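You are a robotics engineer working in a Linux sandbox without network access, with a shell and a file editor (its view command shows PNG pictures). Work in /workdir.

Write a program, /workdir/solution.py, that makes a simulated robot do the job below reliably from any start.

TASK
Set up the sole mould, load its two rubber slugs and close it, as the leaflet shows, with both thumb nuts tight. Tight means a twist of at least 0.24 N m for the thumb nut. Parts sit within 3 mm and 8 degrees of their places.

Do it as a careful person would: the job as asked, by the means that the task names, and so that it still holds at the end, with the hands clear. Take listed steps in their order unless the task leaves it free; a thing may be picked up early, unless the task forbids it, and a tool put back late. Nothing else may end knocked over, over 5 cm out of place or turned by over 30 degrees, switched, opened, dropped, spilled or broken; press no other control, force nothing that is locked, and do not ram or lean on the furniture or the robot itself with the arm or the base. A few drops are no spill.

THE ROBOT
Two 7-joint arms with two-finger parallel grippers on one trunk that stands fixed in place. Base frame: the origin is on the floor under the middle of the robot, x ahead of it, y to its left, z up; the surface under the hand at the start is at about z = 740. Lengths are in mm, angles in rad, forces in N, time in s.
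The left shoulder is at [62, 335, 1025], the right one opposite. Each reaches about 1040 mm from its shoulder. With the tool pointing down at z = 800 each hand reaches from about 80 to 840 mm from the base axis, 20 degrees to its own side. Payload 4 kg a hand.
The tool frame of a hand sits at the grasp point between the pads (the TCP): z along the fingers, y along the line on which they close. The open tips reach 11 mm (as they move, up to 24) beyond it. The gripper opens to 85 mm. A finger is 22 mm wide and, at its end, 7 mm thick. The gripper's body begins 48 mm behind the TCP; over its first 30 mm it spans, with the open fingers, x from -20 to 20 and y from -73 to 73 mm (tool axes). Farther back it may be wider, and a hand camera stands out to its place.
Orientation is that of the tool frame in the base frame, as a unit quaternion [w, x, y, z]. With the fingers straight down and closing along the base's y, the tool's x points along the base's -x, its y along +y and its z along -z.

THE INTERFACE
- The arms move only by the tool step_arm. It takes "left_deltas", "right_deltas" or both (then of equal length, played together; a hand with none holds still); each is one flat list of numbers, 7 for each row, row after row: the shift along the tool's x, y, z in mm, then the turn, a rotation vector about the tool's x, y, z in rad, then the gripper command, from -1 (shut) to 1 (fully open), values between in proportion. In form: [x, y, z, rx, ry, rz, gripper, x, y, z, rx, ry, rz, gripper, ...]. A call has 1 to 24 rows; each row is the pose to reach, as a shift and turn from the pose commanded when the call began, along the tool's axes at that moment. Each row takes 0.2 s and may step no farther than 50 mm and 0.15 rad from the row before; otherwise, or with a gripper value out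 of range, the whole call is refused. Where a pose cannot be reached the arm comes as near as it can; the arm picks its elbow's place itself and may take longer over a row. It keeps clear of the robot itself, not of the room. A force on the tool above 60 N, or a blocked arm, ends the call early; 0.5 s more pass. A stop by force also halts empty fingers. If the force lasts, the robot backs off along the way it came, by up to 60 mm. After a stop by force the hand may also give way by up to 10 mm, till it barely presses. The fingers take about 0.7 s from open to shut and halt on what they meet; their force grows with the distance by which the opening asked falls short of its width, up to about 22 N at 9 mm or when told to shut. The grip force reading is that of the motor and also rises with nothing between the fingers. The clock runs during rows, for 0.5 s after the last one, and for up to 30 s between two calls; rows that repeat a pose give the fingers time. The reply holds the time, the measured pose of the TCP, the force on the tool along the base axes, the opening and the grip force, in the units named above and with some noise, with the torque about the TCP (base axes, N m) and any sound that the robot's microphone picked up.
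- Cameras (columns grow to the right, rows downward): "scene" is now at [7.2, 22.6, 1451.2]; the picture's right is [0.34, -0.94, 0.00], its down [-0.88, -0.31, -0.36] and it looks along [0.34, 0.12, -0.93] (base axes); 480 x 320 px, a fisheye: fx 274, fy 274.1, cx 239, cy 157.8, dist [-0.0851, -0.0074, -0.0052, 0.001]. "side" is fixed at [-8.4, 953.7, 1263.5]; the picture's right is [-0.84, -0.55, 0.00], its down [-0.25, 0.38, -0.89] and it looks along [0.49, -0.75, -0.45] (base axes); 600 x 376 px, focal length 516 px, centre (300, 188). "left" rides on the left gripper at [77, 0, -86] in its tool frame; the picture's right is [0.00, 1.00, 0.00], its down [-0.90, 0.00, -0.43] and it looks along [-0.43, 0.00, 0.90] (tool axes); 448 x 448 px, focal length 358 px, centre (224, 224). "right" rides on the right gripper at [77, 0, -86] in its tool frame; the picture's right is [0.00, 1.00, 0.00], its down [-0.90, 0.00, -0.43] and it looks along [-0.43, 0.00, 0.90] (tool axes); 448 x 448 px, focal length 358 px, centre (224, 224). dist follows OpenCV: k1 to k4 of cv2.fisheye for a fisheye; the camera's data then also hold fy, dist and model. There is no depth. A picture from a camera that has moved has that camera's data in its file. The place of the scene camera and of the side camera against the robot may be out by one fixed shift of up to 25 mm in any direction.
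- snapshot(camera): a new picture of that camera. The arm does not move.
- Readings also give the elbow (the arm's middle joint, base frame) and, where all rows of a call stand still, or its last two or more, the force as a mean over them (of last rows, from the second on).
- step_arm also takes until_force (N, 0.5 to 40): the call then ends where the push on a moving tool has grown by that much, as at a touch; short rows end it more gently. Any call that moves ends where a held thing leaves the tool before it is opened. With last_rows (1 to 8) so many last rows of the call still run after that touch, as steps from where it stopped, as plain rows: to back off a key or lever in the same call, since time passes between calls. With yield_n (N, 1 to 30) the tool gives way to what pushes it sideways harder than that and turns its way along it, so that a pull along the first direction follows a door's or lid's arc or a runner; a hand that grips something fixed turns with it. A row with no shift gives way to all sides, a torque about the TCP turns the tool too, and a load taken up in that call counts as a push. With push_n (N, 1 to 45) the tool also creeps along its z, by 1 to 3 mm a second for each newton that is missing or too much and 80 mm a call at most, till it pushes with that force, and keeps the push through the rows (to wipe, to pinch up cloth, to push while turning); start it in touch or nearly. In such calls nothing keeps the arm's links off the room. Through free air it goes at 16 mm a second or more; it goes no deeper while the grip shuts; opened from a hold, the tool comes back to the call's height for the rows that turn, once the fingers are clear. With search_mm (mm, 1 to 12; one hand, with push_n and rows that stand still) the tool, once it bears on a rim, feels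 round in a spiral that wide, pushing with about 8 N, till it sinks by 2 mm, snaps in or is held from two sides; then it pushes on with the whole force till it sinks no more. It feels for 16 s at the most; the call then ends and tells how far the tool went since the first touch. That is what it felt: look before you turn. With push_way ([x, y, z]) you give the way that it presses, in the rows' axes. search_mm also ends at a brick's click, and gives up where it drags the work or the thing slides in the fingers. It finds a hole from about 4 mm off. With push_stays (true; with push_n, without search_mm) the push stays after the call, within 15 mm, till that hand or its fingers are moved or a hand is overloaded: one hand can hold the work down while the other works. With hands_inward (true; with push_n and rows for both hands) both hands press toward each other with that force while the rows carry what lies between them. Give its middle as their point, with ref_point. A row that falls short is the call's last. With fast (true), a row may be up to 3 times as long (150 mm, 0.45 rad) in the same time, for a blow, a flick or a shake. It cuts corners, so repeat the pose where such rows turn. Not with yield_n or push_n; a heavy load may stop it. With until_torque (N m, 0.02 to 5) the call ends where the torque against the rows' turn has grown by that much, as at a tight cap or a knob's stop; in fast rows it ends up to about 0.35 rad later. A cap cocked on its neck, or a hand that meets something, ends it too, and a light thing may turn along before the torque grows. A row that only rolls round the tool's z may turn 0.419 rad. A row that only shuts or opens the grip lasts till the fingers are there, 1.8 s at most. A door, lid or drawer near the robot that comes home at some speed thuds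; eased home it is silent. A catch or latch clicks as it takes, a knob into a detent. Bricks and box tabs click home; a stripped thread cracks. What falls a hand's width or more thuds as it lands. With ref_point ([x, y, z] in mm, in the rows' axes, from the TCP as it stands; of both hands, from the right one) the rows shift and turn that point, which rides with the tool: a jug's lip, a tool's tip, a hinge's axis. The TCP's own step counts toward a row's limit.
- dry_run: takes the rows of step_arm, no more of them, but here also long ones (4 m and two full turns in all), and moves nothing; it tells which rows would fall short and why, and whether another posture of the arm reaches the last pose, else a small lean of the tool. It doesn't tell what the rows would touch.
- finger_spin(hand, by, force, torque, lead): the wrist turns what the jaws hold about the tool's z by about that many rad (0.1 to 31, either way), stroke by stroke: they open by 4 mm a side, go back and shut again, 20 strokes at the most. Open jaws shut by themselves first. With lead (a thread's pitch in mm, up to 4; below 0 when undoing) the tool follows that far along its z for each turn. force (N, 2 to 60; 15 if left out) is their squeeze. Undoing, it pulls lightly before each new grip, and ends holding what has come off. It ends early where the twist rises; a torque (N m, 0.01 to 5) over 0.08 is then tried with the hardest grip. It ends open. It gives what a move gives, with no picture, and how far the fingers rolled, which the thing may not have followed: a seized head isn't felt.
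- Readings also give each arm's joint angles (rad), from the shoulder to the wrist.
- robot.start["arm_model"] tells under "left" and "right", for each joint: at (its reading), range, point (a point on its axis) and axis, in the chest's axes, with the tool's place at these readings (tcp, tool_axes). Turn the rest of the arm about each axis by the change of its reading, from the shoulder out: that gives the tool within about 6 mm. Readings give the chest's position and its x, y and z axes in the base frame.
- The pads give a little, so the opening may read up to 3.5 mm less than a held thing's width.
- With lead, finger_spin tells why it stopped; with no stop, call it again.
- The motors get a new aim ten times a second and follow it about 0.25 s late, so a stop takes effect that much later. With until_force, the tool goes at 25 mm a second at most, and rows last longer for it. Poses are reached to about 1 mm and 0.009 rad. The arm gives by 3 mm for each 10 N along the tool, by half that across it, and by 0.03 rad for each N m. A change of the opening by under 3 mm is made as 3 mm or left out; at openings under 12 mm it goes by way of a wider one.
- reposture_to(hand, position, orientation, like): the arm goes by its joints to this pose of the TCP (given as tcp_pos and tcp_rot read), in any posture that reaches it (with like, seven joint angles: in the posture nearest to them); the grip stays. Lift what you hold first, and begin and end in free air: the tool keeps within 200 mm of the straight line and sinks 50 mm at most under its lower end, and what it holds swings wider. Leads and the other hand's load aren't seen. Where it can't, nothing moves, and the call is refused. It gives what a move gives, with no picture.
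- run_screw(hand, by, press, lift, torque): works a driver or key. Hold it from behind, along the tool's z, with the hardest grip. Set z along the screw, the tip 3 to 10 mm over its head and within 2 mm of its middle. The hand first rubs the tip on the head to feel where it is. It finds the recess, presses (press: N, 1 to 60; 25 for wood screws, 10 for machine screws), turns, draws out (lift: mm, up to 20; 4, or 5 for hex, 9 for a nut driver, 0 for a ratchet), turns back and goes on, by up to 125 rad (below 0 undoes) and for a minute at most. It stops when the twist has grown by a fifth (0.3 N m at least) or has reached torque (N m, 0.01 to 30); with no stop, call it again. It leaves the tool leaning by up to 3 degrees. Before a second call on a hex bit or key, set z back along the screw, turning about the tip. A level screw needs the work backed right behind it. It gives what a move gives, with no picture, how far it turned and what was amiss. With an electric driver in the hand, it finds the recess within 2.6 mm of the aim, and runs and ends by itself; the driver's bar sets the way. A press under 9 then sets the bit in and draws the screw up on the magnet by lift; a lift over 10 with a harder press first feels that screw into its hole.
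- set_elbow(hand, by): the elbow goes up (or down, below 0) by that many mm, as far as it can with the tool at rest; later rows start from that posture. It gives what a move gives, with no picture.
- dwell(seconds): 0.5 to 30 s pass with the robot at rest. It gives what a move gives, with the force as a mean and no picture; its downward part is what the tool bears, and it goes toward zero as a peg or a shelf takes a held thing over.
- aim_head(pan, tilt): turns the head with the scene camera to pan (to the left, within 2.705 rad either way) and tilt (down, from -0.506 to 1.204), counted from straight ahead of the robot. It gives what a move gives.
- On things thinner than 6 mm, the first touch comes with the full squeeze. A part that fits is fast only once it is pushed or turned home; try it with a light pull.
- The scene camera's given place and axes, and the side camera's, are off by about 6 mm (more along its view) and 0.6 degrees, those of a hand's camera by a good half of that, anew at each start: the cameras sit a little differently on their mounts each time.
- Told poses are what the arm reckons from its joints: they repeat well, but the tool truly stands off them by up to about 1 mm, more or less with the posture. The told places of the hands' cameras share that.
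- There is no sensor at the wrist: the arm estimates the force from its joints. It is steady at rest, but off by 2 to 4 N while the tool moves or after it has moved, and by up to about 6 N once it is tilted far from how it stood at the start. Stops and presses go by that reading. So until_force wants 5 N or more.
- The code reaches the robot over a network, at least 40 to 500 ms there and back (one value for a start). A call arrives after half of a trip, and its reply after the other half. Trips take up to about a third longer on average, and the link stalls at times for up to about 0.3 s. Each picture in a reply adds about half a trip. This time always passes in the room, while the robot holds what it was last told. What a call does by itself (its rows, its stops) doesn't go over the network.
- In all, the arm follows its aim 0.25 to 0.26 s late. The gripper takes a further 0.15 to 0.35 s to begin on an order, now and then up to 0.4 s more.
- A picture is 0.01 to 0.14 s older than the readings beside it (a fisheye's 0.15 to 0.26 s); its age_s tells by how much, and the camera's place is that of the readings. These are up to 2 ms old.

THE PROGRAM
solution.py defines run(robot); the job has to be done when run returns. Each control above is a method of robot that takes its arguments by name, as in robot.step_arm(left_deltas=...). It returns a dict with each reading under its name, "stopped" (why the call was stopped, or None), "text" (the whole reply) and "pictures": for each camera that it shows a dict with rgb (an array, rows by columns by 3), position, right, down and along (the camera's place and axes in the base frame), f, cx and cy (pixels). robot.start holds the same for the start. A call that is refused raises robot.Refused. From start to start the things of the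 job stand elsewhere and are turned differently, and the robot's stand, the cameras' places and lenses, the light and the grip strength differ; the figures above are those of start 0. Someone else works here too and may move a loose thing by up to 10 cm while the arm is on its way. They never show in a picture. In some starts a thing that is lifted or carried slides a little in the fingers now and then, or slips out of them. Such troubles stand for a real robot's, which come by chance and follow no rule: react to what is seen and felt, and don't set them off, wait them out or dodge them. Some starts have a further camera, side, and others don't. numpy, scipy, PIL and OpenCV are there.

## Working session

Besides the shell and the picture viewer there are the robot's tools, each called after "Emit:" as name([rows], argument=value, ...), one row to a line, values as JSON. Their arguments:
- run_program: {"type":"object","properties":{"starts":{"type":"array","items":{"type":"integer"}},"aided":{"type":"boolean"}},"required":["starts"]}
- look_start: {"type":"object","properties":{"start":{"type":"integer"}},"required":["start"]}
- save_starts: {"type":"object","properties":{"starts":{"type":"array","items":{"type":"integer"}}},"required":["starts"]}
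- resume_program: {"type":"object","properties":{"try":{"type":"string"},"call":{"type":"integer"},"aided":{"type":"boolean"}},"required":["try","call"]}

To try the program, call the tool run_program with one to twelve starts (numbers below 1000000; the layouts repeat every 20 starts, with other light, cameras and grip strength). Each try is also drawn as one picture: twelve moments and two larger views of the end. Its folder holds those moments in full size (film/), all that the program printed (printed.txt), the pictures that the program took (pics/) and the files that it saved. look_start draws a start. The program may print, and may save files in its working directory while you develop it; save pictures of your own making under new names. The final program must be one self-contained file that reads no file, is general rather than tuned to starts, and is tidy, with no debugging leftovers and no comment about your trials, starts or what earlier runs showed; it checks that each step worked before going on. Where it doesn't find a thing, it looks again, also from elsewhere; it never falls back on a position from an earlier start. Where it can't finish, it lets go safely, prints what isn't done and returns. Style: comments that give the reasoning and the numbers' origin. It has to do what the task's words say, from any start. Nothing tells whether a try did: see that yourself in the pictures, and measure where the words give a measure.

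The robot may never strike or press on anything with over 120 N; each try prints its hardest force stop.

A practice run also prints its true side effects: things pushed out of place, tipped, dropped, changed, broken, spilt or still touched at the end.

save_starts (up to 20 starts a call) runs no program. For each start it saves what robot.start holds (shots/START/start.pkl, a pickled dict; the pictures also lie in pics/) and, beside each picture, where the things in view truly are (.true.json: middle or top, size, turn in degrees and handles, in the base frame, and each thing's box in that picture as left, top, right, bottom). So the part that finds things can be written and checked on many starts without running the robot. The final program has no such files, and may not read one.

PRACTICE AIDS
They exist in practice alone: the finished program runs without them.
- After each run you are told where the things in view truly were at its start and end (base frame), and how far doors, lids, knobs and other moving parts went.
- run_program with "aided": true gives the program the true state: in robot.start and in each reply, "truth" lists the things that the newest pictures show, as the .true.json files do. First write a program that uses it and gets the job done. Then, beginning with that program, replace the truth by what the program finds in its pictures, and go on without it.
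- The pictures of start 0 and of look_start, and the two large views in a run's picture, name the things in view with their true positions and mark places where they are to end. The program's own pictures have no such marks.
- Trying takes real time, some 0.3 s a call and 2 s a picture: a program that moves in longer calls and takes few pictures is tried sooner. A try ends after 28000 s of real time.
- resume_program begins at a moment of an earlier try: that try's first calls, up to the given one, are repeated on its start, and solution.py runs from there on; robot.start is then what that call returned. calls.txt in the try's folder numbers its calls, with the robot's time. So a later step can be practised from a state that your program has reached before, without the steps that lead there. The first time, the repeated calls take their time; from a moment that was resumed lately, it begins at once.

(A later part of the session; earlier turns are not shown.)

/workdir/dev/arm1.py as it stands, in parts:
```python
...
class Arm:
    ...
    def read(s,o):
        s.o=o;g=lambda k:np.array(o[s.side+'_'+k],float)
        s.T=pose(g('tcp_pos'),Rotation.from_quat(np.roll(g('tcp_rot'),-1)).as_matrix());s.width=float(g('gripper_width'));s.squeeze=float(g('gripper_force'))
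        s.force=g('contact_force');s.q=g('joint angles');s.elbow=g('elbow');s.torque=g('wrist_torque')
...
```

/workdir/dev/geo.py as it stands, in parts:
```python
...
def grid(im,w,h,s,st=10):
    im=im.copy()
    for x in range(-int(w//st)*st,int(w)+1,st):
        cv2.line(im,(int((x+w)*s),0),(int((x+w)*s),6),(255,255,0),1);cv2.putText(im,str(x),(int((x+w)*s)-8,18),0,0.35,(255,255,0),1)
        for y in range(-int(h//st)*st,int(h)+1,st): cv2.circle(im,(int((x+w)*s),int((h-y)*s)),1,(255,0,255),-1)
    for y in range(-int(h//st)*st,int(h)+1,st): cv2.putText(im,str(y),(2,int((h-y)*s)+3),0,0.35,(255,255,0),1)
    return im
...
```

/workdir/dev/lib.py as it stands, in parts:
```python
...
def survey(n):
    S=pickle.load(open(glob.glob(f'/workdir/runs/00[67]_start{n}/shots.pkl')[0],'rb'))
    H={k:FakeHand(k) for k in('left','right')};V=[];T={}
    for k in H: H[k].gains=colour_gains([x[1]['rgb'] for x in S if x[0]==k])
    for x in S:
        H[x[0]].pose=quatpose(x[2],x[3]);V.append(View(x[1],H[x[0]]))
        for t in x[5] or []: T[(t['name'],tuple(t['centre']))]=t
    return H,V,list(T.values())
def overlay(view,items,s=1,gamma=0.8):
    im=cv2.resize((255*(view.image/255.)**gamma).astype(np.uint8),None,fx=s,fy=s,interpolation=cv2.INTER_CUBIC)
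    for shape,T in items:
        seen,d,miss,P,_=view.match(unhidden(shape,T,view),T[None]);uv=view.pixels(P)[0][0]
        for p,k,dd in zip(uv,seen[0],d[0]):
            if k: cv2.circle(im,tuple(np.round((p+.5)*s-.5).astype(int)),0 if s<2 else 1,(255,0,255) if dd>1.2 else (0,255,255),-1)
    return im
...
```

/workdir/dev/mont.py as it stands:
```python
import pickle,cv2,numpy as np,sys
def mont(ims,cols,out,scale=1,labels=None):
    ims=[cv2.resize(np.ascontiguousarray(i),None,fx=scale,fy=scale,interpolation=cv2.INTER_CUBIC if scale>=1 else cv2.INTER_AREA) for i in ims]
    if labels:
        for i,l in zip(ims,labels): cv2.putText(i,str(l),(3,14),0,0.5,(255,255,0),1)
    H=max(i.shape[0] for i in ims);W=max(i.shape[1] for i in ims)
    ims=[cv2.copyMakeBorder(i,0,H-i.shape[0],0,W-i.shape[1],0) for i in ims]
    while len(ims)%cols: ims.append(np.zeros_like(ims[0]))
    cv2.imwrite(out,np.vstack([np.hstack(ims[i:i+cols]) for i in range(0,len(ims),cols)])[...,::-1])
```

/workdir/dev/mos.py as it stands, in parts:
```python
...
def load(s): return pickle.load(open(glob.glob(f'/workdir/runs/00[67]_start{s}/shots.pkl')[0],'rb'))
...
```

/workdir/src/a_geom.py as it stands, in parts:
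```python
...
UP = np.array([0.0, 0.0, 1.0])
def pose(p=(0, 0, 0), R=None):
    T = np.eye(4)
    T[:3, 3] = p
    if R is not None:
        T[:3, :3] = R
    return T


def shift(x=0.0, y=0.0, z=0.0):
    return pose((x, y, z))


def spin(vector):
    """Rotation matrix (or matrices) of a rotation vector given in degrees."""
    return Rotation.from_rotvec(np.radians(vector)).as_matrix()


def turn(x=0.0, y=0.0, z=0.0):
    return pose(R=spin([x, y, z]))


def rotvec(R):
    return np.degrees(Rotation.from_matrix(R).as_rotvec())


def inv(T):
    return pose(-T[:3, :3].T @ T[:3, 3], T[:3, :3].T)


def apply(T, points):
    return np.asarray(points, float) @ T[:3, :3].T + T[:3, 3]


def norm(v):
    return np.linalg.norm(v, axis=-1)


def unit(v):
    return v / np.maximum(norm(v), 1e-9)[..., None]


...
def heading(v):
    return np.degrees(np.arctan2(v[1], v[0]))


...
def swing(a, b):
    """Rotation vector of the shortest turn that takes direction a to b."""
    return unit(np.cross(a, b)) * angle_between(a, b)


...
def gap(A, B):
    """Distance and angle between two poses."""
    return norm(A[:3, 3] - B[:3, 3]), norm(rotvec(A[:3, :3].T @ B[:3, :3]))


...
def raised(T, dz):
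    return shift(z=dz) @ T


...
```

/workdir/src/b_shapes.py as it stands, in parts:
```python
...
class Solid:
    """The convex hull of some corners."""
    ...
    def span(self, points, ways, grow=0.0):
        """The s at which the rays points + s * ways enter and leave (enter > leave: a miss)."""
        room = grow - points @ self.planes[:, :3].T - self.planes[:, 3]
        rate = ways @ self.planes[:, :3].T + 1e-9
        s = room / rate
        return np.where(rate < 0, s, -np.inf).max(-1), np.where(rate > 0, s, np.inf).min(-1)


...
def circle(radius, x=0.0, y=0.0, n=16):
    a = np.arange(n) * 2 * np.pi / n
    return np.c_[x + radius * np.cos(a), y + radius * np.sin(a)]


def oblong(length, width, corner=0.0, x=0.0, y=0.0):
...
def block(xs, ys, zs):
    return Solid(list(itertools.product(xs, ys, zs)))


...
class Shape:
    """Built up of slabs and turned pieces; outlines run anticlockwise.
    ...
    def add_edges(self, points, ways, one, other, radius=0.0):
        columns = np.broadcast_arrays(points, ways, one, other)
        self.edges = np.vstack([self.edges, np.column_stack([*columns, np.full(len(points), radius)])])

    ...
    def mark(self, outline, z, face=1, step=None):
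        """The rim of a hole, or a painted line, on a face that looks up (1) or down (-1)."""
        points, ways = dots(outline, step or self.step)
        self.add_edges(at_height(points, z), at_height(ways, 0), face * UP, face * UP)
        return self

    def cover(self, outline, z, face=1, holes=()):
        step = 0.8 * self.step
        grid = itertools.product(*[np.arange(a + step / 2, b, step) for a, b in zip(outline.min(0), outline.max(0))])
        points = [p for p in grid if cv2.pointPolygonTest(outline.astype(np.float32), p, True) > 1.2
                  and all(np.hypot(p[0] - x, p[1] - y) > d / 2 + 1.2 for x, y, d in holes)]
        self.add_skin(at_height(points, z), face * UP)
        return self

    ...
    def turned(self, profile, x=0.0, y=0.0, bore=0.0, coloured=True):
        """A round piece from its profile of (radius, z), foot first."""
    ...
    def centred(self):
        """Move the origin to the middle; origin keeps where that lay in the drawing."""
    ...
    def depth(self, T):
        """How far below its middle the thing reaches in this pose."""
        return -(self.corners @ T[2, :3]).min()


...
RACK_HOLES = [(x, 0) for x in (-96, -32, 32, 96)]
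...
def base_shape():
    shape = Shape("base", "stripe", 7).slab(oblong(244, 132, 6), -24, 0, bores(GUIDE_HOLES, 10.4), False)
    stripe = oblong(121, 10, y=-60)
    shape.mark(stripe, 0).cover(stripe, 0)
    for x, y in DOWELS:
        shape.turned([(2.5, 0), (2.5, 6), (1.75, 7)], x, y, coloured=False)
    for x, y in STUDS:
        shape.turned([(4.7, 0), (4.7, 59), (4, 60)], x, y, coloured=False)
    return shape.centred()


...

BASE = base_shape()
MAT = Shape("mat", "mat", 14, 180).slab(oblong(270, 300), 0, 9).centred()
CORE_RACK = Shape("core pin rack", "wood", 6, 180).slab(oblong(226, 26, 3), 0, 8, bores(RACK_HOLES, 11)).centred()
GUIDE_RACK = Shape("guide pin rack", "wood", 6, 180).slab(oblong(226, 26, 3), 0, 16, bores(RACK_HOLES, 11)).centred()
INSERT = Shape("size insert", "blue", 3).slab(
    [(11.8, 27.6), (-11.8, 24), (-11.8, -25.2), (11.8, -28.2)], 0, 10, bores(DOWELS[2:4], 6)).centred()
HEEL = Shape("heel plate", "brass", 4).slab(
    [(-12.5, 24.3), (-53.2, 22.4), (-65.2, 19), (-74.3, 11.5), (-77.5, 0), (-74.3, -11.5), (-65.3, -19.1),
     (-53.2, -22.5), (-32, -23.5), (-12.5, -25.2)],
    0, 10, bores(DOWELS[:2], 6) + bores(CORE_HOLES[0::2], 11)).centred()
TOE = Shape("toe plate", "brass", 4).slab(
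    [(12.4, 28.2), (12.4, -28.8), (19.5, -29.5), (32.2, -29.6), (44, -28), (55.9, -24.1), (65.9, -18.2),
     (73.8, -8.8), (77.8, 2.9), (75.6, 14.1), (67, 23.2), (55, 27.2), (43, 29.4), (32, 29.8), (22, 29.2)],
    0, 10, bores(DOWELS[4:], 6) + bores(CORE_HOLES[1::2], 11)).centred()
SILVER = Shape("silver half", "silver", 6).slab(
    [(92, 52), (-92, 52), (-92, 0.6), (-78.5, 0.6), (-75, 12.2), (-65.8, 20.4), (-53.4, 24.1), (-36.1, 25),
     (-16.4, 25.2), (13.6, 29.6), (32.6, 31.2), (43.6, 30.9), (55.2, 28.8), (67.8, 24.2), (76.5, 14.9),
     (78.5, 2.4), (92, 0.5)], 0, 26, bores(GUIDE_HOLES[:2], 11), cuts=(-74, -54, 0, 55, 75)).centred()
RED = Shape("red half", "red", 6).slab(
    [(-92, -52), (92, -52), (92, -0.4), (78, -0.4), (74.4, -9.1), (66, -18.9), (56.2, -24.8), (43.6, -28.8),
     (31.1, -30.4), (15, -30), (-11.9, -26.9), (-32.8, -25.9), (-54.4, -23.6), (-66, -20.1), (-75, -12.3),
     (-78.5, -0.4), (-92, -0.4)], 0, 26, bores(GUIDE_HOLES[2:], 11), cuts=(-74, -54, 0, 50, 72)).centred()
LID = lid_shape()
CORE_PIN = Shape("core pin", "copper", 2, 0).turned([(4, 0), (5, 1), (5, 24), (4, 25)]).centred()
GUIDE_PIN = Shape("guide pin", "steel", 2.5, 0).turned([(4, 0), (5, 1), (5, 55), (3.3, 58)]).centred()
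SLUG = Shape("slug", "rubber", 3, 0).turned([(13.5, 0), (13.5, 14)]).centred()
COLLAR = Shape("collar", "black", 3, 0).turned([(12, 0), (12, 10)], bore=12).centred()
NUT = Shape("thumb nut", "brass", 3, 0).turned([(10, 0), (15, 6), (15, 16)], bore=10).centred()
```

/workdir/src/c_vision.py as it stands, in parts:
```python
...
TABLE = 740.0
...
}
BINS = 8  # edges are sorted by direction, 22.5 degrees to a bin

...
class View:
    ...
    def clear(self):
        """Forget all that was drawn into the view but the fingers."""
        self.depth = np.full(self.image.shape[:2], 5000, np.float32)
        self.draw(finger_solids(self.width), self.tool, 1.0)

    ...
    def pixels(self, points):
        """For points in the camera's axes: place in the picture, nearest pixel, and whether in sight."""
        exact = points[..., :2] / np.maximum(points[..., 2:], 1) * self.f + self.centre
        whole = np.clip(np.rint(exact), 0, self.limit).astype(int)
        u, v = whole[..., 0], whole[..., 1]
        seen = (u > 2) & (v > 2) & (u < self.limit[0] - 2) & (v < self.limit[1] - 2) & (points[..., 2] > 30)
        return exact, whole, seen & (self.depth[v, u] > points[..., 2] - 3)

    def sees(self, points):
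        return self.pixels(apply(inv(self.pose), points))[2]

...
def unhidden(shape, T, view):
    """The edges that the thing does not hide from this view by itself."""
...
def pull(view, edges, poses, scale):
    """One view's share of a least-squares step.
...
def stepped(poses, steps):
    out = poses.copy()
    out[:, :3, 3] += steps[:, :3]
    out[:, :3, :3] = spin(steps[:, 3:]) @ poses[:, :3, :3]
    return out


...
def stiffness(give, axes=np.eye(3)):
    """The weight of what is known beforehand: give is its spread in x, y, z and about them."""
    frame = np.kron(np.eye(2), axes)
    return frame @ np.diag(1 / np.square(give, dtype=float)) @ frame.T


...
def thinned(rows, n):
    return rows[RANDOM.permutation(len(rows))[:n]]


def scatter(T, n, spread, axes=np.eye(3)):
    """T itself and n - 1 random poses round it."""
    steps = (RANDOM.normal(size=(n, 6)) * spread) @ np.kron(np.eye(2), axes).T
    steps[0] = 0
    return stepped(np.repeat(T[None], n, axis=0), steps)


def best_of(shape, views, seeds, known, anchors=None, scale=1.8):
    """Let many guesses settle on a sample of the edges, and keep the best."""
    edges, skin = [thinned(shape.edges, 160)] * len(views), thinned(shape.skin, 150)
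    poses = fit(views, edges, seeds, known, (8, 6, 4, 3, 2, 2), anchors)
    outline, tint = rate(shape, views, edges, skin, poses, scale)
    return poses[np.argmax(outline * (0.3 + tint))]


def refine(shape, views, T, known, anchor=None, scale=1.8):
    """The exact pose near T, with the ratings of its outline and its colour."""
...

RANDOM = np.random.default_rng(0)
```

View /workdir/pics/a.png

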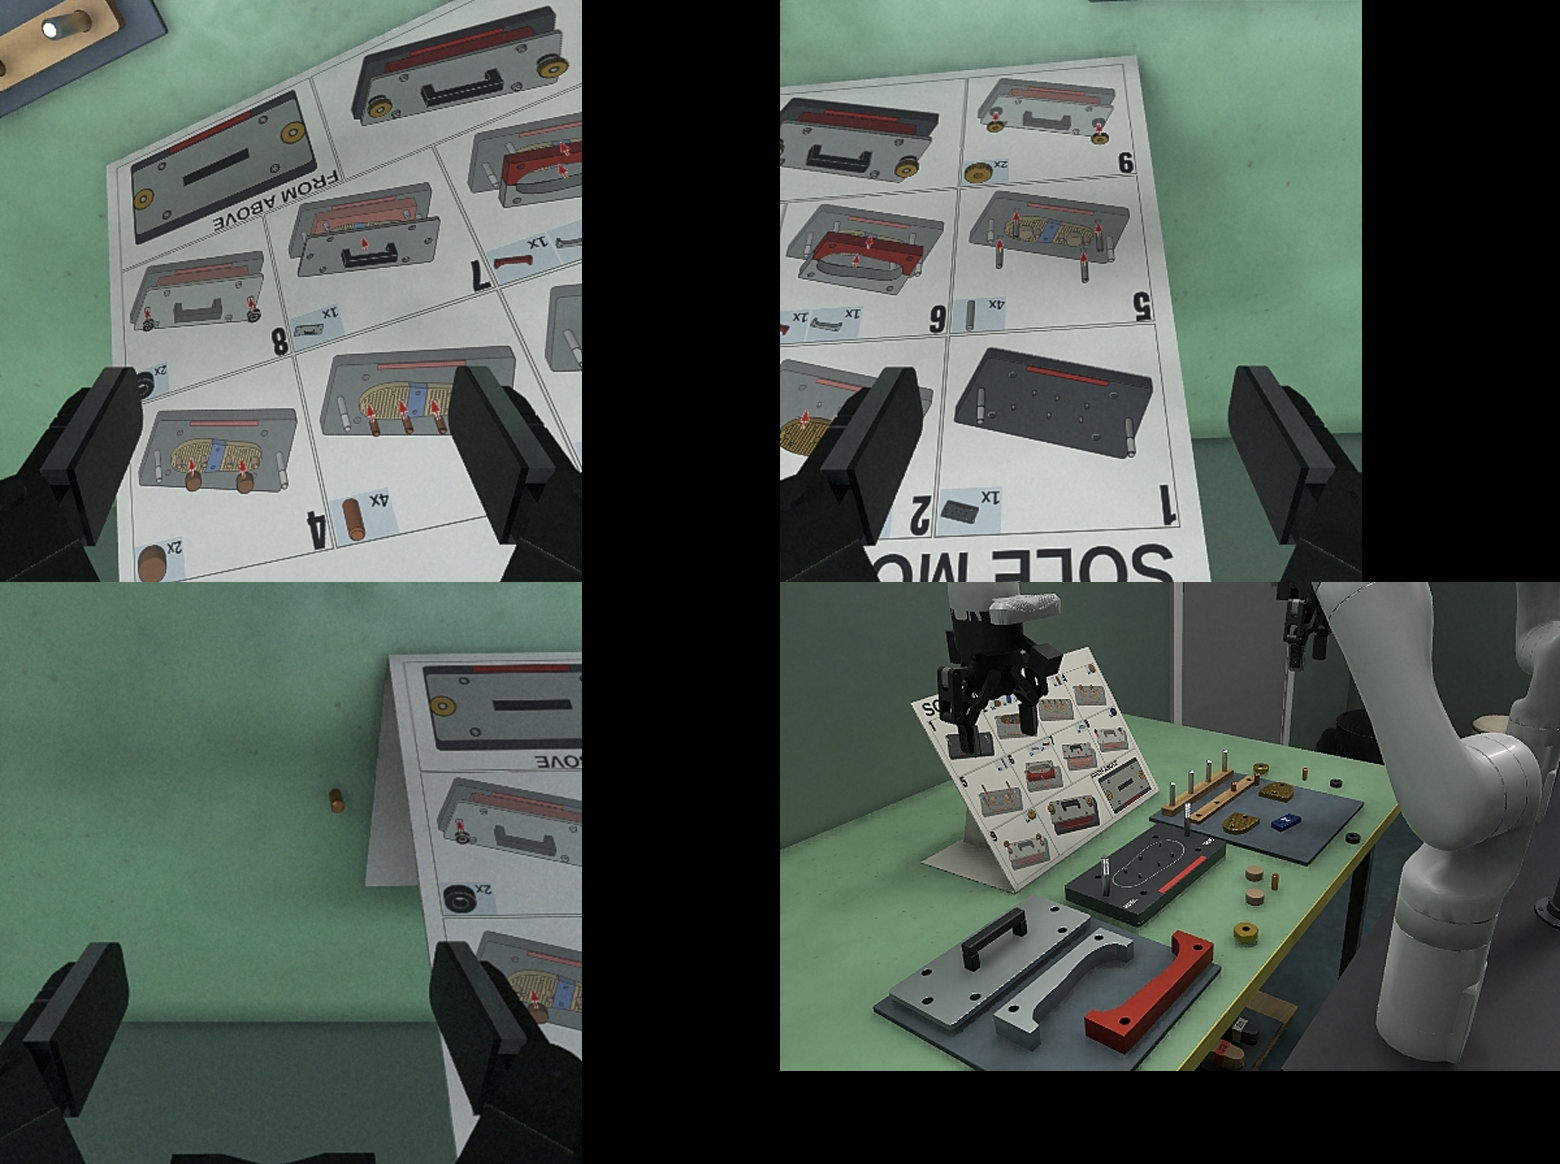

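```bash
cd /workdir/dev && cat > t3.py <<'E'
exec(open('lib.py').read())
H,V,T=survey(1)
vs=[v for v in V if v.pose[0,3]>580 and -100<v.pose[1,3]<450]
def ray(v,u): return v.pose[:3,3],v.pose[:3,:3]@np.r_[(np.array(u)/1.3-224)/v.f,1]
def hit(r,p,n): return r[0]+r[1]*((p-r[0])@n)/(r[1]@n)
Z=np.array([0,0,742.])
a=hit(ray(vs[0],(107,165)),Z,UP);b=hit(ray(vs[2],(388,73)),Z,UP);c=hit(ray(vs[1],(358,56)),Z,UP);d=hit(ray(vs[2],(365,304)),Z,UP)
print(a,b,c,d,norm(c-a));e=unit(c-a);f=np.cross(e,UP)
for p,r in((a,ray(vs[0],(119,582))),(c,ray(vs[1],(430,582))),(b,ray(vs[2],(457,582)))):
    q=hit(r,p,e)-p;print(q@f,q[2],np.degrees(np.arctan2(q[2],q@f)))
st=pickle.load(open('../shots/0/start.pkl','rb'))['pictures']['side']
def ray(u): return np.array(st['position']),np.array([st['right'],st['down'],st['along']]).T@np.r_[((np.array(u)-(780,582))/1.3-(300,188))/st['f'],1]
a=hit(ray((1158,792)),Z,UP);c=hit(ray((1014,893)),Z,UP);print(a,c,norm(c-a));e=unit(c-a);f=np.cross(e,UP)
for p,u in((a,(1088,647)),(c,(910,701))):
    q=hit(ray(u),p,e)-p;print(q@f,q[2],np.degrees(np.arctan2(q[2],q@f)))
E
python3 t3.py
```

```text
[658.62  31.73 742.  ] [658.6   21.86 742.  ] [650.15 452.28 742.  ] [846.05  24.22 742.  ] 420.6383324059581
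130.69121490686825 227.60473157931574 60.13544807837756
148.6163011790426 245.76016894956183 58.83777126007722
140.19658987207873 245.05886600483814 60.226406228288006
[661.29 -22.07 742.  ] [631.68 390.5  742.  ] 413.6322542475621
146.89583110087062 260.25135641771203 60.557953355661596
148.34915914972163 262.569334825092 60.53396773519093
```

```bash
cd /workdir && python3 - <<'E'
import re
p='src/b_shapes.py';s=open(p).read()
s=s.replace("""        shape.turned([(2.5, 0), (2.5, 6), (1.75, 7)], x, y, coloured=False)
""","""        shape.mark(circle(1.75, x, y), 7, step=1.8).solids.append(block((x - 2, x + 2), (y - 2, y + 2), (0, 7)))
""")
s=s.replace("""BASE = base_shape()
""",'''def leaflet_shape():
    """A 420 x 300 card that leans back at 60 degrees on a flat foot.

    Its printed frame runs close beside its rim, so its skin is the strip of
    table that must show just in front of it.
    """
    shape = Shape("leaflet", "table", 8)
    slope = np.array([0, 0.5, 0.866])
    face = np.cross((1, 0, 0), slope)
    shape.add_edges(np.outer(np.arange(-204, 210, 8), (1, 0, 0)) + 2 * UP, (1, 0, 0), face, face)
    for x in (-210, 210):
        shape.add_edges(np.outer(np.arange(6, 200, 8), slope) + (x, 0, 2), slope, face, face)
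    shape.cover(oblong(420, 6, y=-5), 0)
    shape.solids = [Solid([(x, y, z) for x in (-210, 210) for y, z in ((0, 0), (0, 2), (150, 262), (188, 0))])]
    return shape.centred()


BASE = base_shape()
LEAFLET = leaflet_shape()
''')
s=s.replace("step = 0.8 * self.step\n","step = min(0.8 * self.step, np.ptp(outline, axis=0).min() / 2)\n")
open(p,'w').write(s)
p='src/c_vision.py';s=open(p).read()
s=s.replace('''    edges, skin = [thinned(shape.edges, 160)] * len(views), thinned(shape.skin, 150)
''','''    up = seeds[0, 2, :3]
    edges = [thinned(shape.edges[np.maximum(shape.edges[:, 6:9] @ up, shape.edges[:, 9:12] @ up) > -0.8], 130)]
    edges, skin = edges * len(views), thinned(shape.skin[shape.skin[:, 3:] @ up > 0.3], 80)
''')
s=s.replace("\n\nRANDOM = np.random.default_rng(0)\n","").replace("BINS = 8 ","RANDOM = np.random.default_rng(0)\nBINS = 8 ")
open(p,'w').write(s)
E
cat > src/d_scene.py <<'E'


# ----------------------------------------------------------------------------
# What stands where
# ----------------------------------------------------------------------------
PARTS = (LID, SILVER, RED, TOE, HEEL, INSERT, NUT, SLUG, COLLAR, GUIDE_PIN, CORE_PIN)
TABLE_AREA = ((120, -620), (1000, 900))  # all that the hands can reach or sweep
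FLAT = stiffness((20, 20, 0.05, 0.02, 0.02, 20))
FREE = stiffness((15, 15, 8, 10, 10, 20))
ON_SIDE, UPSIDE_DOWN = turn(y=90), turn(x=180)


class Thing:
    def __init__(self, shape, T, score=1.0):
        self.shape, self.pose, self.score = shape, T, score

    @property
    def place(self):
        return self.pose[:3, 3]

    def contains(self, points):
        local = apply(inv(self.pose), points)
        return any((local @ solid.planes[:, :3].T + solid.planes[:, 3] < 0).all(1).any()
                   for solid in self.shape.solids)

    def overlaps(self, other):
        return any(a.contains(apply(b.pose, [solid.corners.mean(0) for solid in b.shape.solids]))
                   for a, b in ((self, other), (other, self)))


class Relief:
    """The height of the table and the given things over a grid."""

    def __init__(self, things, area=TABLE_AREA, step=3.0):
        self.low, self.step = np.array(area[0], float), step
        self.grid = np.dstack(np.meshgrid(*[np.arange(a, b, step) for a, b in zip(*area)], indexing="ij"))
        self.height = np.full(self.grid.shape[:2], TABLE, np.float32)
        self.widened = {}
        for thing in things:
            for solid in thing.shape.solids:
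                corners = apply(thing.pose, solid.corners)
                window = tuple(slice(a.min(), a.max() + 1) for a in self.cells(corners))
                above = np.insert(self.grid[window], 2, 2000, axis=2)
                enter, leave = solid.span(apply(inv(thing.pose), above), -thing.pose[2, :3])
                self.height[window] = np.maximum(self.height[window], np.where(enter < leave, 2000 - enter, 0))

    def cells(self, points):
        index = np.clip(np.rint((points[..., :2] - self.low) / self.step), 0, np.array(self.height.shape) - 1)
        return index[..., 0].astype(int), index[..., 1].astype(int)

    def disc(self, radius):
        return cv2.getStructuringElement(cv2.MORPH_ELLIPSE, (2 * int(round(radius / self.step)) + 1,) * 2)

    def under(self, points, margin=0):
        """The greatest height within margin of each point."""
        if margin not in self.widened:
            self.widened[margin] = cv2.dilate(self.height, self.disc(margin))
        return self.widened[margin][self.cells(points)]

    def floor(self):
        """The heights without what is too narrow to lie on, such as pins and racks."""
        return cv2.morphologyEx(self.height, cv2.MORPH_OPEN, self.disc(16))


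def around(point, radius):
    return np.maximum(point[:2] - radius, TABLE_AREA[0]), np.minimum(point[:2] + radius, TABLE_AREA[1])


def rests(shape):
    """The ways in which a thing may be found lying."""
    if shape is NUT:
        return np.eye(4), ON_SIDE, UPSIDE_DOWN
    if shape is GUIDE_PIN:
        return ON_SIDE,  # standing, it is only ever in a rack or where the robot put it
    return (np.eye(4), ON_SIDE) if shape.repeats == 0 else (np.eye(4),)


def shown(view, thing):
    """The share of a thing that a view has in sight."""
    points = apply(thing.pose, thing.shape.edges[::3, :3])
    return view.sees(points[points[:, 2] >= np.median(points[:, 2]) - 0.5]).mean()


def best_views(views, thing, count=4):
    worth = [shown(view, thing) / norm(view.told[:3, 3] - thing.place) for view in views]
    return [views[i] for i in np.argsort(worth)[::-1][:count] if worth[i] > 0.3 * max(worth)]


def guesses(shape, rest, views, relief, floor, taken, most):
    """Likely poses: where a map of the thing's colour best fits its outline from above."""
    skin = apply(rest, shape.skin[shape.skin[:, 3:] @ rest[2, :3] > 0.7, :3])
    level = floor + shape.depth(rest)
    points = np.dstack([relief.grid, level + skin[:, 2].mean()])
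    total, count = np.zeros(floor.shape, np.float32), np.zeros(floor.shape, np.float32)
    for view in views:
        local = apply(inv(view.pose), points)
        _, whole, seen = view.pixels(local)
        weight = seen * (250 / np.maximum(norm(local), 100)) ** 2
        total += weight * view.colour(shape.colour)[whole[..., 1], whole[..., 0]]
        count += weight
    colour = np.where(taken, 0, total / np.maximum(count, 0.3))
    if colour.max() < 0.2:
        return []
    period = shape.repeats if abs(rest[2, 2]) > 0.5 else 180
    reach = norm(skin[:, :2]).max()
    yaws = np.arange(0, max(period, 1), np.clip(400 / reach, 4, 30))
    half = int(reach / relief.step) + 4
    maps = []
    for yaw in yaws:
        inside = np.zeros((2 * half + 1,) * 2, np.float32)
        inside[tuple((np.rint(apply(turn(z=yaw), skin)[:, :2] / relief.step).astype(int) + half).T)] = 1
        inside = cv2.morphologyEx(inside, cv2.MORPH_CLOSE, relief.disc(shape.step * 0.6))
        beside = cv2.dilate(inside, relief.disc(10)) - cv2.dilate(inside, relief.disc(4))
        maps.append(cv2.filter2D(colour, -1, inside / inside.sum() - 0.7 * beside / beside.sum()))
    best = np.max(maps, axis=0)
    peaks = np.argwhere((best == cv2.dilate(best, relief.disc(max(6, min(reach / 2, 20))))) & (best > 0.15))
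    peaks = sorted(map(tuple, peaks), key=lambda cell: -best[cell])[:most]
    return [shift(*relief.grid[cell], level[cell]) @ turn(z=yaws[np.argmax([m[cell] for m in maps])]) @ rest
            for cell in peaks]


def score(outline, tint):
    return outline * min(1.0, 0.25 + 1.5 * tint)


def settle(shape, views, guess, levels, fixture=False, scale=1.8):
    """Search round a rough pose for the thing, flat on one of the levels or leaning."""
    side = abs(guess[2, 2]) < 0.5
    n = 24 if shape.repeats == 0 else 100
    slack = 2 + shape.radius / 15
    seeds = scatter(guess, n, (slack, slack, 0, 0, 0, 6))
    if shape.repeats == 360 or (side and shape in (GUIDE_PIN, NUT)):
        seeds[1::2, :3, :3] = spin([0, 0, 180]) @ seeds[1::2, :3, :3]
    if fixture:
        T, *ratings = refine(shape, views, best_of(shape, views, seeds, FLAT, scale=scale), FLAT, scale=scale)
        return Thing(shape, T, score(*ratings))
    seeds[n // 2:] = stepped(seeds[n // 2:], RANDOM.normal(size=(n // 2, 6)) * (0, 0, slack, 7, 7, 0))
    T, *ratings = refine(shape, views, best_of(shape, views, seeds, FREE), FREE)
    found = Thing(shape, T, score(*ratings))
    # Most things do lie flat, and knowing so makes the pose much surer.
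    flat = levelled(T)
    foot = T[2, 3] - shape.depth(flat)
    for level in levels(T):
        if abs(level - foot) < 5 and gap(flat, T)[1] < 3 + 100 / shape.radius:
            on_level, *ratings = refine(shape, views, raised(flat, level - foot), FLAT)
            if score(*ratings) > found.score - 0.03:
                found = Thing(shape, on_level, score(*ratings) + 0.03)
    return found


def levelled(T):
    """The nearest pose with the thing's own z upright, upside down or level."""
    axis = T[:3, 2]
    aim = UP * np.sign(axis[2]) if abs(axis[2]) > 0.7 else unit(axis * (1, 1, 0))
    return pose(T[:3, 3], spin(swing(axis, aim)) @ T[:3, :3])


def calibrate(hand, views, fixtures):
    """Solve for the camera's seat on its mount together with the places of the fixtures.

    The mount is out by some 3 mm and 0.35 degrees; views of the same edges
    from different sides tell that apart from where the edges are.
    """
    pairs = [(i, view, unhidden(thing.shape, thing.pose, view))
             for i, thing in enumerate(fixtures) for view in views if shown(view, thing) > 0.15]
    mount = stiffness((2, 2, 2.5, 0.25, 0.25, 0.25))
    for scale in (6, 5, 4, 3, 2, 1.5, 1.2, 1.2):
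        lhs = np.kron(np.eye(len(fixtures) + 1), FLAT)
        lhs[:6, :6] = mount
        rhs = np.zeros(len(lhs))
        rhs[:6] = -mount @ np.r_[hand.mount[:3, 3], rotvec(hand.mount[:3, :3])]
        for i, view, edges in pairs:
            weight, miss, moved, points, slope = [a[0] for a in pull(view, edges, fixtures[i].pose[None], scale)]
            slopes = np.hstack([-slope, -np.radians(np.cross(points, slope)), moved])
            where = np.r_[0:6, 6 * i + 6:6 * i + 12]
            lhs[np.ix_(where, where)] += slopes.T * weight @ slopes
            rhs[where] += slopes.T * weight @ miss
        steps = np.linalg.solve(lhs, rhs).reshape(-1, 6)
        hand.mount = hand.mount @ pose(steps[0, :3], spin(steps[0, 3:]))
        for thing, step in zip(fixtures, steps[1:]):
            thing.pose = stepped(thing.pose[None], step[None])[0]


class Scene:
    def __init__(self):
        self.fixtures = []  # base, mats, racks, leaflet
        self.fitted = []    # parts that are in their places
        self.loose = []

    def things(self, without=None):
        return [thing for thing in self.fixtures + self.fitted + self.loose if thing is not without]

    def fixture(self, shape):
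        return next((thing for thing in self.fixtures if thing.shape is shape), None)

    def draw(self, views, things):
        for view in views:
            view.clear()
            for thing in things:
                if thing.shape is not MAT:
                    view.draw(thing.shape.solids, thing.pose)

    def levels(self, T):
        """Heights of the level faces under a pose; the table and a mat count even under a rack."""
        below = [thing for thing in self.fixtures + self.fitted if norm(thing.place - T[:3, 3]) < 220]
        return {TABLE} | {float(Relief([thing], around(T[:3, 3], 2), 2).height.max()) for thing in below}

    def find_fixtures(self, views):
        """The cameras are not yet calibrated here, so edges may be some pixels off."""
        self.fixtures = []
        self.draw(views, [])
        for shapes, count in (([BASE], 1), ([MAT], 2), ([GUIDE_RACK, CORE_RACK], 2)):
            relief = Relief(self.fixtures)
            found = []
            for shape in shapes:
                for guess in guesses(shape, np.eye(4), views, relief, relief.floor(), False, 5):
                    near = best_views(views, Thing(shape, guess), 5)
                    if near:
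                        found.append(settle(shape, near, guess, None, True, 3.5))
            kept = []
            for thing in sorted(found, key=lambda thing: -thing.score):
                if thing.score > 0.45 and len(kept) < count and not any(map(thing.overlaps, kept)):
                    kept.append(thing)
            self.fixtures += kept

    def find_leaflet(self, views):
        """It stands behind the base, facing the robot."""
        guess = self.mould() @ shift(60, 145, TABLE - self.mould()[2, 3]) @ pose(LEAFLET.origin)
        near = best_views(views, Thing(LEAFLET, guess), 6)
        T = best_of(LEAFLET, near, scatter(guess, 300, (25, 25, 0, 0, 0, 4)), FLAT)
        T, *ratings = refine(LEAFLET, near, T, FLAT)
        self.fixtures.append(Thing(LEAFLET, T, score(*ratings)))

    def mould(self):
        """The axes in which the parts are drawn."""
        return self.fixture(BASE).pose @ pose(-BASE.origin)

    def racked_pins(self):
        """Where guide pins would stand in the racks; pictures have to confirm them."""
        return [Thing(GUIDE_PIN, rack.pose @ shift(x, y, GUIDE_PIN.origin[2] - rack.shape.origin[2]))
                for rack in self.fixtures if rack.shape is GUIDE_RACK for x, y in RACK_HOLES]

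    def update(self, views, shapes, area=TABLE_AREA, log=None):
        """Check the loose things that the views show well, and add new ones of these shapes."""
        self.draw(views, self.fixtures + self.fitted)
        for thing in list(self.loose):
            near = best_views(views, thing)
            if near and max(shown(view, thing) for view in near) > 0.8:
                T, *ratings = refine(thing.shape, near, thing.pose, stiffness((2, 2, 0.5, 0.5, 0.5, 2)))
                thing.pose, thing.score = T, score(*ratings)
                if log is not None: log.append(thing)
                if thing.score < 0.35:
                    self.loose.remove(thing)
        self.draw(views, self.things())
        for colour in dict.fromkeys(shape.colour for shape in shapes):
            relief = Relief(self.things(), area)
            alike = [thing for thing in self.things() if thing.shape.colour == colour or thing.shape is LEAFLET]
            taken = Relief(alike, area).under(relief.grid, 4) > TABLE
            found = []
            for shape in (shape for shape in shapes if shape.colour == colour):
                for rest in rests(shape):
                    for guess in guesses(shape, rest, views, relief, relief.floor(), taken, 4 if shape.repeats else 10):
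                        near = best_views(views, Thing(shape, guess))
                        if near:
                            found.append(settle(shape, near, guess, self.levels))
            for thing in sorted(found, key=lambda thing: -thing.score):
                if not any(map(thing.overlaps, self.things())):
                    if log is not None: log.append(thing)
                    if thing.score > 0.5:
                        self.loose.append(thing)
                        for view in views:
                            view.draw(thing.shape.solids, thing.pose)
E
cd dev && cat > t4.py <<'E'
exec(open('lib.py').read())
def fixtures(n):
    H,V,T=survey(n);sc=Scene();t=time.time();sc.find_fixtures(V);t1=time.time()-t
    sc.draw(V,[])
    for k in('right','left'): calibrate(H[k],[v for v in V if v.hand.side==k],sc.fixtures)
    sc.find_leaflet(V);return H,V,T,sc,t1
if __name__=='__main__':
  for n in map(int,sys.argv[1:]):
    H,V,T,sc,t1=fixtures(n);M=inv(sc.mould())
    g=sorted([t['centre'] for t in T if t['name']=='guide pin'],key=lambda c:-c[1])[0]
    print(n,f'{t1:.0f}s',(sc.mould()[:2,3]-g[:2]).round(1),*[f"{t.shape.name[:4]} {apply(M,t.place)[:2].round(0)} {heading((M@t.pose)[:3,0]):.1f} {t.score:.2f}" for t in sc.fixtures[1:]],f'{sc.fixtures[0].score:.2f}',flush=True)
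E
export OMP_NUM_THREADS=1 OPENBLAS_NUM_THREADS=1; (python3 t4.py 0 1 2 3 4 5 6 7 8 9 > o1.txt 2>&1 & python3 t4.py 10 11 12 13 14 15 16 17 18 19 > o2.txt 2>&1; wait); cat o1.txt o2.txt
```

```text
0 4s [-84.4 196. ] mat [279. -59.] 90.5 0.59 core [290.  31.] -179.7 0.77 guid [293.  83.] -179.9 0.71 leaf [ 49. 243.] 4.1 0.70 0.78
1 4s [-85.9 195.6] mat [300. -62.] 90.2 0.60 mat [-302.  -35.] 88.8 0.52 guid [295.  86.] -178.3 0.72 core [290.  31.] -179.8 0.57 leaf [ 30. 256.] 0.5 0.67 0.65
2 4s [-84.3 194.1] mat [-279. -180.] 87.5 0.62 mat [279. -62.] 89.8 0.50 guid [293.  27.] 178.2 0.68 core [299.  87.] 179.9 0.57 leaf [ 50. 252.] 2.6 0.74 0.87
3 4s [-87.  195.6] mat [278. -52.] 90.1 0.66 mat [-272.  -71.] 88.6 0.50 core [294.  32.] -180.0 0.80 guid [294.  91.] -179.9 0.67 leaf [113. 265.] 2.2 0.53 0.64
4 4s [-82.8 188.5] mat [270. -51.] 92.7 0.69 mat [-262.  -51.] 91.2 0.47 core [284.  31.] -180.0 0.82 core [284.  89.] 179.9 0.62 leaf [ 99. 256.] 2.9 0.56 0.67
Traceback (most recent call last):
  File "/workdir/dev/t4.py", line 9, in <module>
    H,V,T,sc,t1=fixtures(n);M=inv(sc.mould())
                ~~~~~~~~^^^
  File "/workdir/dev/t4.py", line 6, in fixtures
    sc.find_leaflet(V);return H,V,T,sc,t1
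    ~~~~~~~~~~~~~~~^^^
  File "/workdir/src/d_scene.py", line 228, in find_leaflet
    guess = self.mould() @ shift(60, 145, TABLE - self.mould()[2, 3]) @ pose(LEAFLET.origin)
            ~~~~~~~~~~^^
  File "/workdir/src/d_scene.py", line 236, in mould
    return self.fixture(BASE).pose @ pose(-BASE.origin)
           ^^^^^^^^^^^^^^^^^^^^^^^
AttributeError: 'NoneType' object has no attribute 'pose'
10 5s [-85.5 192.8] mat [275. -68.] 86.8 0.52 mat [-279.  -38.] 87.3 0.51 guid [287.  16.] 177.9 0.70 core [281.  80.] -178.3 0.57 leaf [ 39. 266.] 2.2 0.64 0.64
11 5s [-83.7 192.8] mat [280. -56.] 91.0 0.74 mat [-275.  -65.] 90.9 0.56 guid [290.  84.] 179.8 0.77 core [291.  25.] -180.0 0.74 leaf [ 55. 260.] 1.7 0.66 0.82
12 4s [-86.4 196.4] mat [305. -55.] 89.9 0.62 mat [-274.  -73.] 88.4 0.52 core [290.  30.] -179.7 0.87 guid [292.  87.] 179.7 0.52 leaf [ 26. 263.] -2.9 0.71 0.88
13 4s [-86.2 192.7] mat [310. -55.] 90.2 0.63 mat [-262.  -56.] 90.3 0.54 core [295.  33.] -179.7 0.67 core [295.  95.] 179.5 0.48 leaf [115. 265.] 1.0 0.67 0.69
14 5s [-86.2 194.2] mat [275. -54.] 89.9 0.76 mat [-274.  -72.] 91.6 0.59 core [291.  31.] 179.6 0.90 guid [293.  89.] 179.7 0.68 leaf [ 44. 261.] -0.1 0.71 0.85
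15 4s [-84.4 192. ] mat [279. -56.] 90.0 0.57 mat [-264.  -27.] 92.0 0.55 core [289.  31.] -179.7 0.81 guid [286.  89.] -180.0 0.68 leaf [ 18. 264.] 1.1 0.64 0.83
16 4s [-83.2 194.9] mat [276. -63.] 88.6 0.64 mat [-273.  -55.] 90.0 0.55 core [290.  30.] -179.8 0.85 core [289.  88.] -176.9 0.61 leaf [ 64. 254.] 1.2 0.70 0.68
17 4s [-83.1 193.4] mat [304. -61.] 90.7 0.60 mat [-270.  -34.] 90.7 0.56 core [290.  31.] -179.7 0.70 guid [290.  82.] 178.9 0.61 leaf [-23. 261.] -0.3 0.55 0.92
18 4s [-83.1 191.8] mat [302. -61.] 90.2 0.54 core [288.  28.] -177.0 0.72 guid [284.  80.] 178.1 0.56 leaf [ 69. 238.] -2.9 0.48 0.89
19 4s [-84.5 197.7] mat [278. -60.] 91.0 0.59 mat [-263. -122.] 94.5 0.55 core [289.  31.] -179.7 0.77 core [288.  86.] -178.6 0.60 leaf [ 86. 253.] -2.7 0.56 0.86
```

```bash
cd /workdir && python3 - <<'E'
p='src/d_scene.py';s=open(p).read()
a=s.index("    def find_fixtures(self, views):");b=s.index("    def mould(self):")
s=s[:a]+'''    def find_fixtures(self, views):
        """Find the base by its stripe, then the rest of the station round it; False if there is no base.

        The cameras are not yet calibrated, so edges may be some pixels off, and
        the two cameras' pictures are not mixed.
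        """
        def search(shape, guess, spread, n):
            near = best_views(views, Thing(shape, guess), 8)
            near = [view for view in near if view.hand is near[0].hand][:5]
            if not near:
                return Thing(shape, guess, 0.0)
            seeds = scatter(guess, n, (spread, spread, 0, 0, 0, 3))
            T, *ratings = refine(shape, near, best_of(shape, near, seeds, FLAT, scale=3), FLAT, scale=3)
            return Thing(shape, T, score(*ratings))

        self.draw(views, [])
        relief = Relief([])
        found = [search(BASE, guess @ flip, 8, 60) for flip in (np.eye(4), pose((0, -120, 0)) @ turn(z=180))
                 for guess in guesses(BASE, np.eye(4), views, relief, relief.floor(), False, 6)]
        self.fixtures = sorted((thing for thing in found if thing.score > 0.5), key=lambda thing: -thing.score)[:1]
        if self.fixtures:
            table = raised(self.mould(), TABLE - self.mould()[2, 3])
            self.fixtures += [search(shape, table @ pose(place) @ pose(shape.origin), spread, 250)
                              for shape, place, spread in STATION]
        return bool(self.fixtures)

'''+s[b:]
s=s.replace('''ON_SIDE, UPSIDE_DOWN = turn(y=90), turn(x=180)
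''','''ON_SIDE, UPSIDE_DOWN = turn(y=90), turn(x=180)
# Roughly where the rest of the station stands on the table, in the mould's axes, and how widely to search.
STATION = ((MAT, (-290, -40, 0), 15), (MAT, (290, -40, 0), 15), (CORE_RACK, (290, 30, 9), 8),
           (GUIDE_RACK, (290, 85, 9), 8), (LEAFLET, (60, 160, 0), 25))
''')
a=s.index("    if fixture:\n");b=s.index("    seeds[n // 2:]")
s=s[:a]+s[b:]
s=s.replace("def settle(shape, views, guess, levels, fixture=False, scale=1.8):","def settle(shape, views, guess, levels):")
open(p,'w').write(s)
E
cd dev && cat > t4.py <<'E'
exec(open('lib.py').read())
def fixtures(n):
    H,V,T=survey(n);sc=Scene();t=time.time();sc.find_fixtures(V);t1=time.time()-t
    sc.draw(V,[])
    calibrate(H['right'],[v for v in V if v.hand.side=='right'],sc.fixtures[2:5])
    calibrate(H['left'],[v for v in V if v.hand.side=='left'],sc.fixtures[:2])
    for t in sc.fixtures: t.pose,*r=refine(t.shape,best_views(V,t,6),t.pose,FLAT);t.score=score(*r)
    return H,V,T,sc,t1
if __name__=='__main__':
  for n in map(int,sys.argv[1:]):
    H,V,T,sc,t1=fixtures(n);M=inv(sc.mould())
    g=sorted([t['centre'] for t in T if t['name']=='guide pin'],key=lambda c:-c[1])[0]
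    print(n,f'{t1:.0f}s',(sc.mould()[:2,3]-g[:2]).round(1),*[f"{t.shape.name[:4]} {apply(M,t.place)[:2].round(0)} {heading((M@t.pose)[:3,0]):.1f} {t.score:.2f}" for t in sc.fixtures[1:]],f'{sc.fixtures[0].score:.2f}',flush=True)
E
cat > par.sh <<'E'
export OMP_NUM_THREADS=1 OPENBLAS_NUM_THREADS=1
(python3 $1 0 1 2 3 4 5 6 7 8 9 > o1.txt 2>&1 & python3 $1 10 11 12 13 14 15 16 17 18 19 > o2.txt 2>&1; wait); cat o1.txt o2.txt
E
sh par.sh t4.py
```

```text
0 4s [-84.6 194.3] mat [-276.  -54.] 1.0 0.78 mat [291. -41.] -0.0 0.85 core [292.  30.] -0.1 0.72 guid [292.  85.] 0.1 0.55 leaf [ 62. 243.] 4.1 0.61 0.80
1 3s [-85.8 195.5] mat [-287.  -21.] -1.3 0.80 mat [294. -39.] -0.1 0.62 core [295.  32.] 0.3 0.58 guid [295.  86.] 0.1 0.52 leaf [ 28. 257.] 1.6 0.51 0.83
2 3s [-84.3 194.3] mat [-291.  -53.] -2.5 0.58 mat [294. -40.] -0.1 0.80 core [294.  30.] -0.4 0.59 guid [294.  85.] -0.1 0.52 leaf [ 59. 253.] 2.8 0.64 0.85
3 3s [-75.3 194.1] mat [-285.  -66.] -1.4 0.81 mat [293. -45.] 0.1 0.84 core [293.  27.] 0.2 0.69 guid [292.  80.] 0.2 0.49 leaf [  9. 257.] 2.3 0.70 0.13
4 4s [-85.3 189.5] mat [-277.  -34.] 1.0 0.73 mat [287. -40.] -0.1 0.84 core [287.  31.] 0.0 0.71 guid [287.  86.] -0.0 0.54 leaf [ -9. 251.] 2.7 0.64 0.62
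5 3s [-86.5 196.3] mat [-289.  -87.] -0.1 0.55 mat [290. -34.] -0.1 0.80 core [290.  36.] 0.1 0.68 guid [290.  91.] -0.3 0.53 leaf [ 14. 264.] -6.4 0.34 0.55
6 4s [-83.1 193.9] mat [-290.  -26.] 3.5 0.69 mat [290. -73.] 0.1 0.63 core [290.  34.] 0.3 0.51 guid [290.  88.] -0.0 0.55 leaf [ 28. 259.] -3.3 0.72 0.80
7 4s [-83.7 195.2] mat [-291.  -38.] 1.3 0.68 mat [289. -41.] 0.1 0.73 core [288.  30.] 0.2 0.66 guid [288.  84.] 0.2 0.57 leaf [-25. 248.] 2.5 0.41 0.69
8 4s [-81.3 196.6] mat [-278.  -52.] -1.6 0.83 mat [291. -45.] -0.1 0.80 core [291.  26.] -0.1 0.58 guid [291.  81.] -0.0 0.51 leaf [  8. 233.] 0.4 0.60 0.58
9 4s [-85.2 195.4] mat [-290.  -40.] -0.1 0.69 mat [288. -38.] -0.2 0.73 core [288.  33.] 0.3 0.59 guid [289.  87.] -0.0 0.49 leaf [ 96. 269.] 1.2 0.50 0.80
10 4s [-80.4 194.5] mat [-291.  -40.] -0.3 0.66 mat [286. -47.] -0.4 0.65 core [287.  24.] -0.2 0.58 guid [287.  78.] -0.3 0.51 leaf [ 51. 267.] 4.2 0.51 0.55
11 4s [-80.6 192.6] mat [-285.  -51.] 1.1 0.57 mat [291. -47.] -0.0 0.75 core [291.  24.] -0.0 0.70 guid [290.  79.] -0.1 0.58 leaf [ 72. 261.] 1.6 0.72 0.67
12 4s [-86.7 197. ] mat [-289.  -40.] -0.0 0.49 mat [292. -39.] -0.4 0.72 core [293.  32.] -0.4 0.75 guid [293.  86.] 0.0 0.49 leaf [ 48. 262.] -3.2 0.64 0.74
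13 4s [-86.2 193.3] mat [-277.  -41.] 0.6 0.82 mat [294. -40.] 0.5 0.70 core [294.  30.] 0.4 0.62 guid [293.  85.] 0.2 0.57 leaf [  3. 263.] 1.2 0.75 0.55
14 4s [-82.8 194.2] mat [-291.  -57.] 1.7 0.80 mat [290. -42.] -0.3 0.76 core [290.  27.] -0.2 0.71 guid [289.  83.] -0.1 0.55 leaf [ 44. 260.] -0.3 0.61 0.72
15 3s [-82.9 192.4] mat [-280.  -13.] 2.1 0.63 mat [288. -40.] 0.0 0.84 core [288.  31.] -0.0 0.70 guid [287.  85.] 0.1 0.56 leaf [ 16. 264.] 0.8 0.67 0.73
16 4s [-84.8 195. ] mat [-290.  -40.] -0.0 0.76 mat [290. -74.] -0.1 0.70 core [290.  33.] 0.0 0.58 guid [291.  88.] -0.2 0.54 leaf [ 64. 256.] 1.7 0.54 0.81
17 4s [-84.  193.8] mat [-281.  -19.] 0.7 0.79 mat [290. -41.] -0.0 0.84 core [290.  30.] -0.2 0.73 guid [290.  84.] -0.1 0.53 leaf [ -5. 266.] 0.4 0.33 0.82
18 4s [-82.  191.8] mat [-285.  -48.] -1.4 0.60 mat [286. -41.] -0.0 0.74 core [287.  30.] -0.0 0.66 guid [287.  85.] -0.3 0.46 leaf [ 69. 244.] -3.0 0.39 0.83
19 4s [-87.1 193.7] mat [-288.  -26.] 4.6 0.73 mat [289. -40.] -0.1 0.82 core [290.  31.] 0.1 0.68 guid [290.  85.] -0.3 0.55 leaf [ 85. 253.] -2.7 0.48 0.81
```

```bash
cd /workdir/dev && cat > t5.py <<'E'
exec(open('lib.py').read())
H,V,T=survey(3);sc=Scene();sc.find_fixtures(V);sc.draw(V,[])
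print([(t.place,t.score) for t in sc.fixtures])
calibrate(H['right'],[v for v in V if v.hand.side=='right'],sc.fixtures[2:5])
calibrate(H['left'],[v for v in V if v.hand.side=='left'],sc.fixtures[:2])
print([(t.place,t.score) for t in sc.fixtures])
for k in H: print(H[k].mount[:3,3],rotvec(H[k].mount[:3,:3]))
vs=[v for v in V if max(shown(v,t) for t in sc.fixtures[:5])>0.15]
mont([overlay(v,[(t.shape,t.pose) for t in sc.fixtures],1.4) for v in vs[:9]],3,'../pics/a.png')
E
python3 t5.py
```

```text
[(array([494.93,  67.56, 781.99]), np.float64(0.8036794302842265)), (array([431.07, 355.09, 744.5 ]), np.float64(0.7789740113242891)), (array([ 453.62, -221.6 ,  744.49]), np.float64(0.8334672534911622)), (array([ 524.33, -222.06,  752.99]), np.float64(0.7587847330549322)), (array([ 577.79, -222.86,  756.99]), np.float64(0.6154486785350766)), (array([755.94,  63.05, 871.  ]), np.float64(0.9288364452838132))]
[(array([500.1 ,  70.55, 781.99]), np.float64(0.8036794302842265)), (array([433.81, 355.16, 744.5 ]), np.float64(0.7789740113242891)), (array([ 455.16, -222.48,  744.5 ]), np.float64(0.8334672534911622)), (array([ 526.31, -222.32,  752.99]), np.float64(0.7587847330549322)), (array([ 580.55, -222.13,  756.96]), np.float64(0.6154486785350766)), (array([755.94,  63.05, 871.  ]), np.float64(0.9288364452838132))]
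[1.13 2.17 0.11] [-0.11  0.07 -0.24]
[-0.01  1.03 -2.99] [-0.08 -0.04 -0.19]
```

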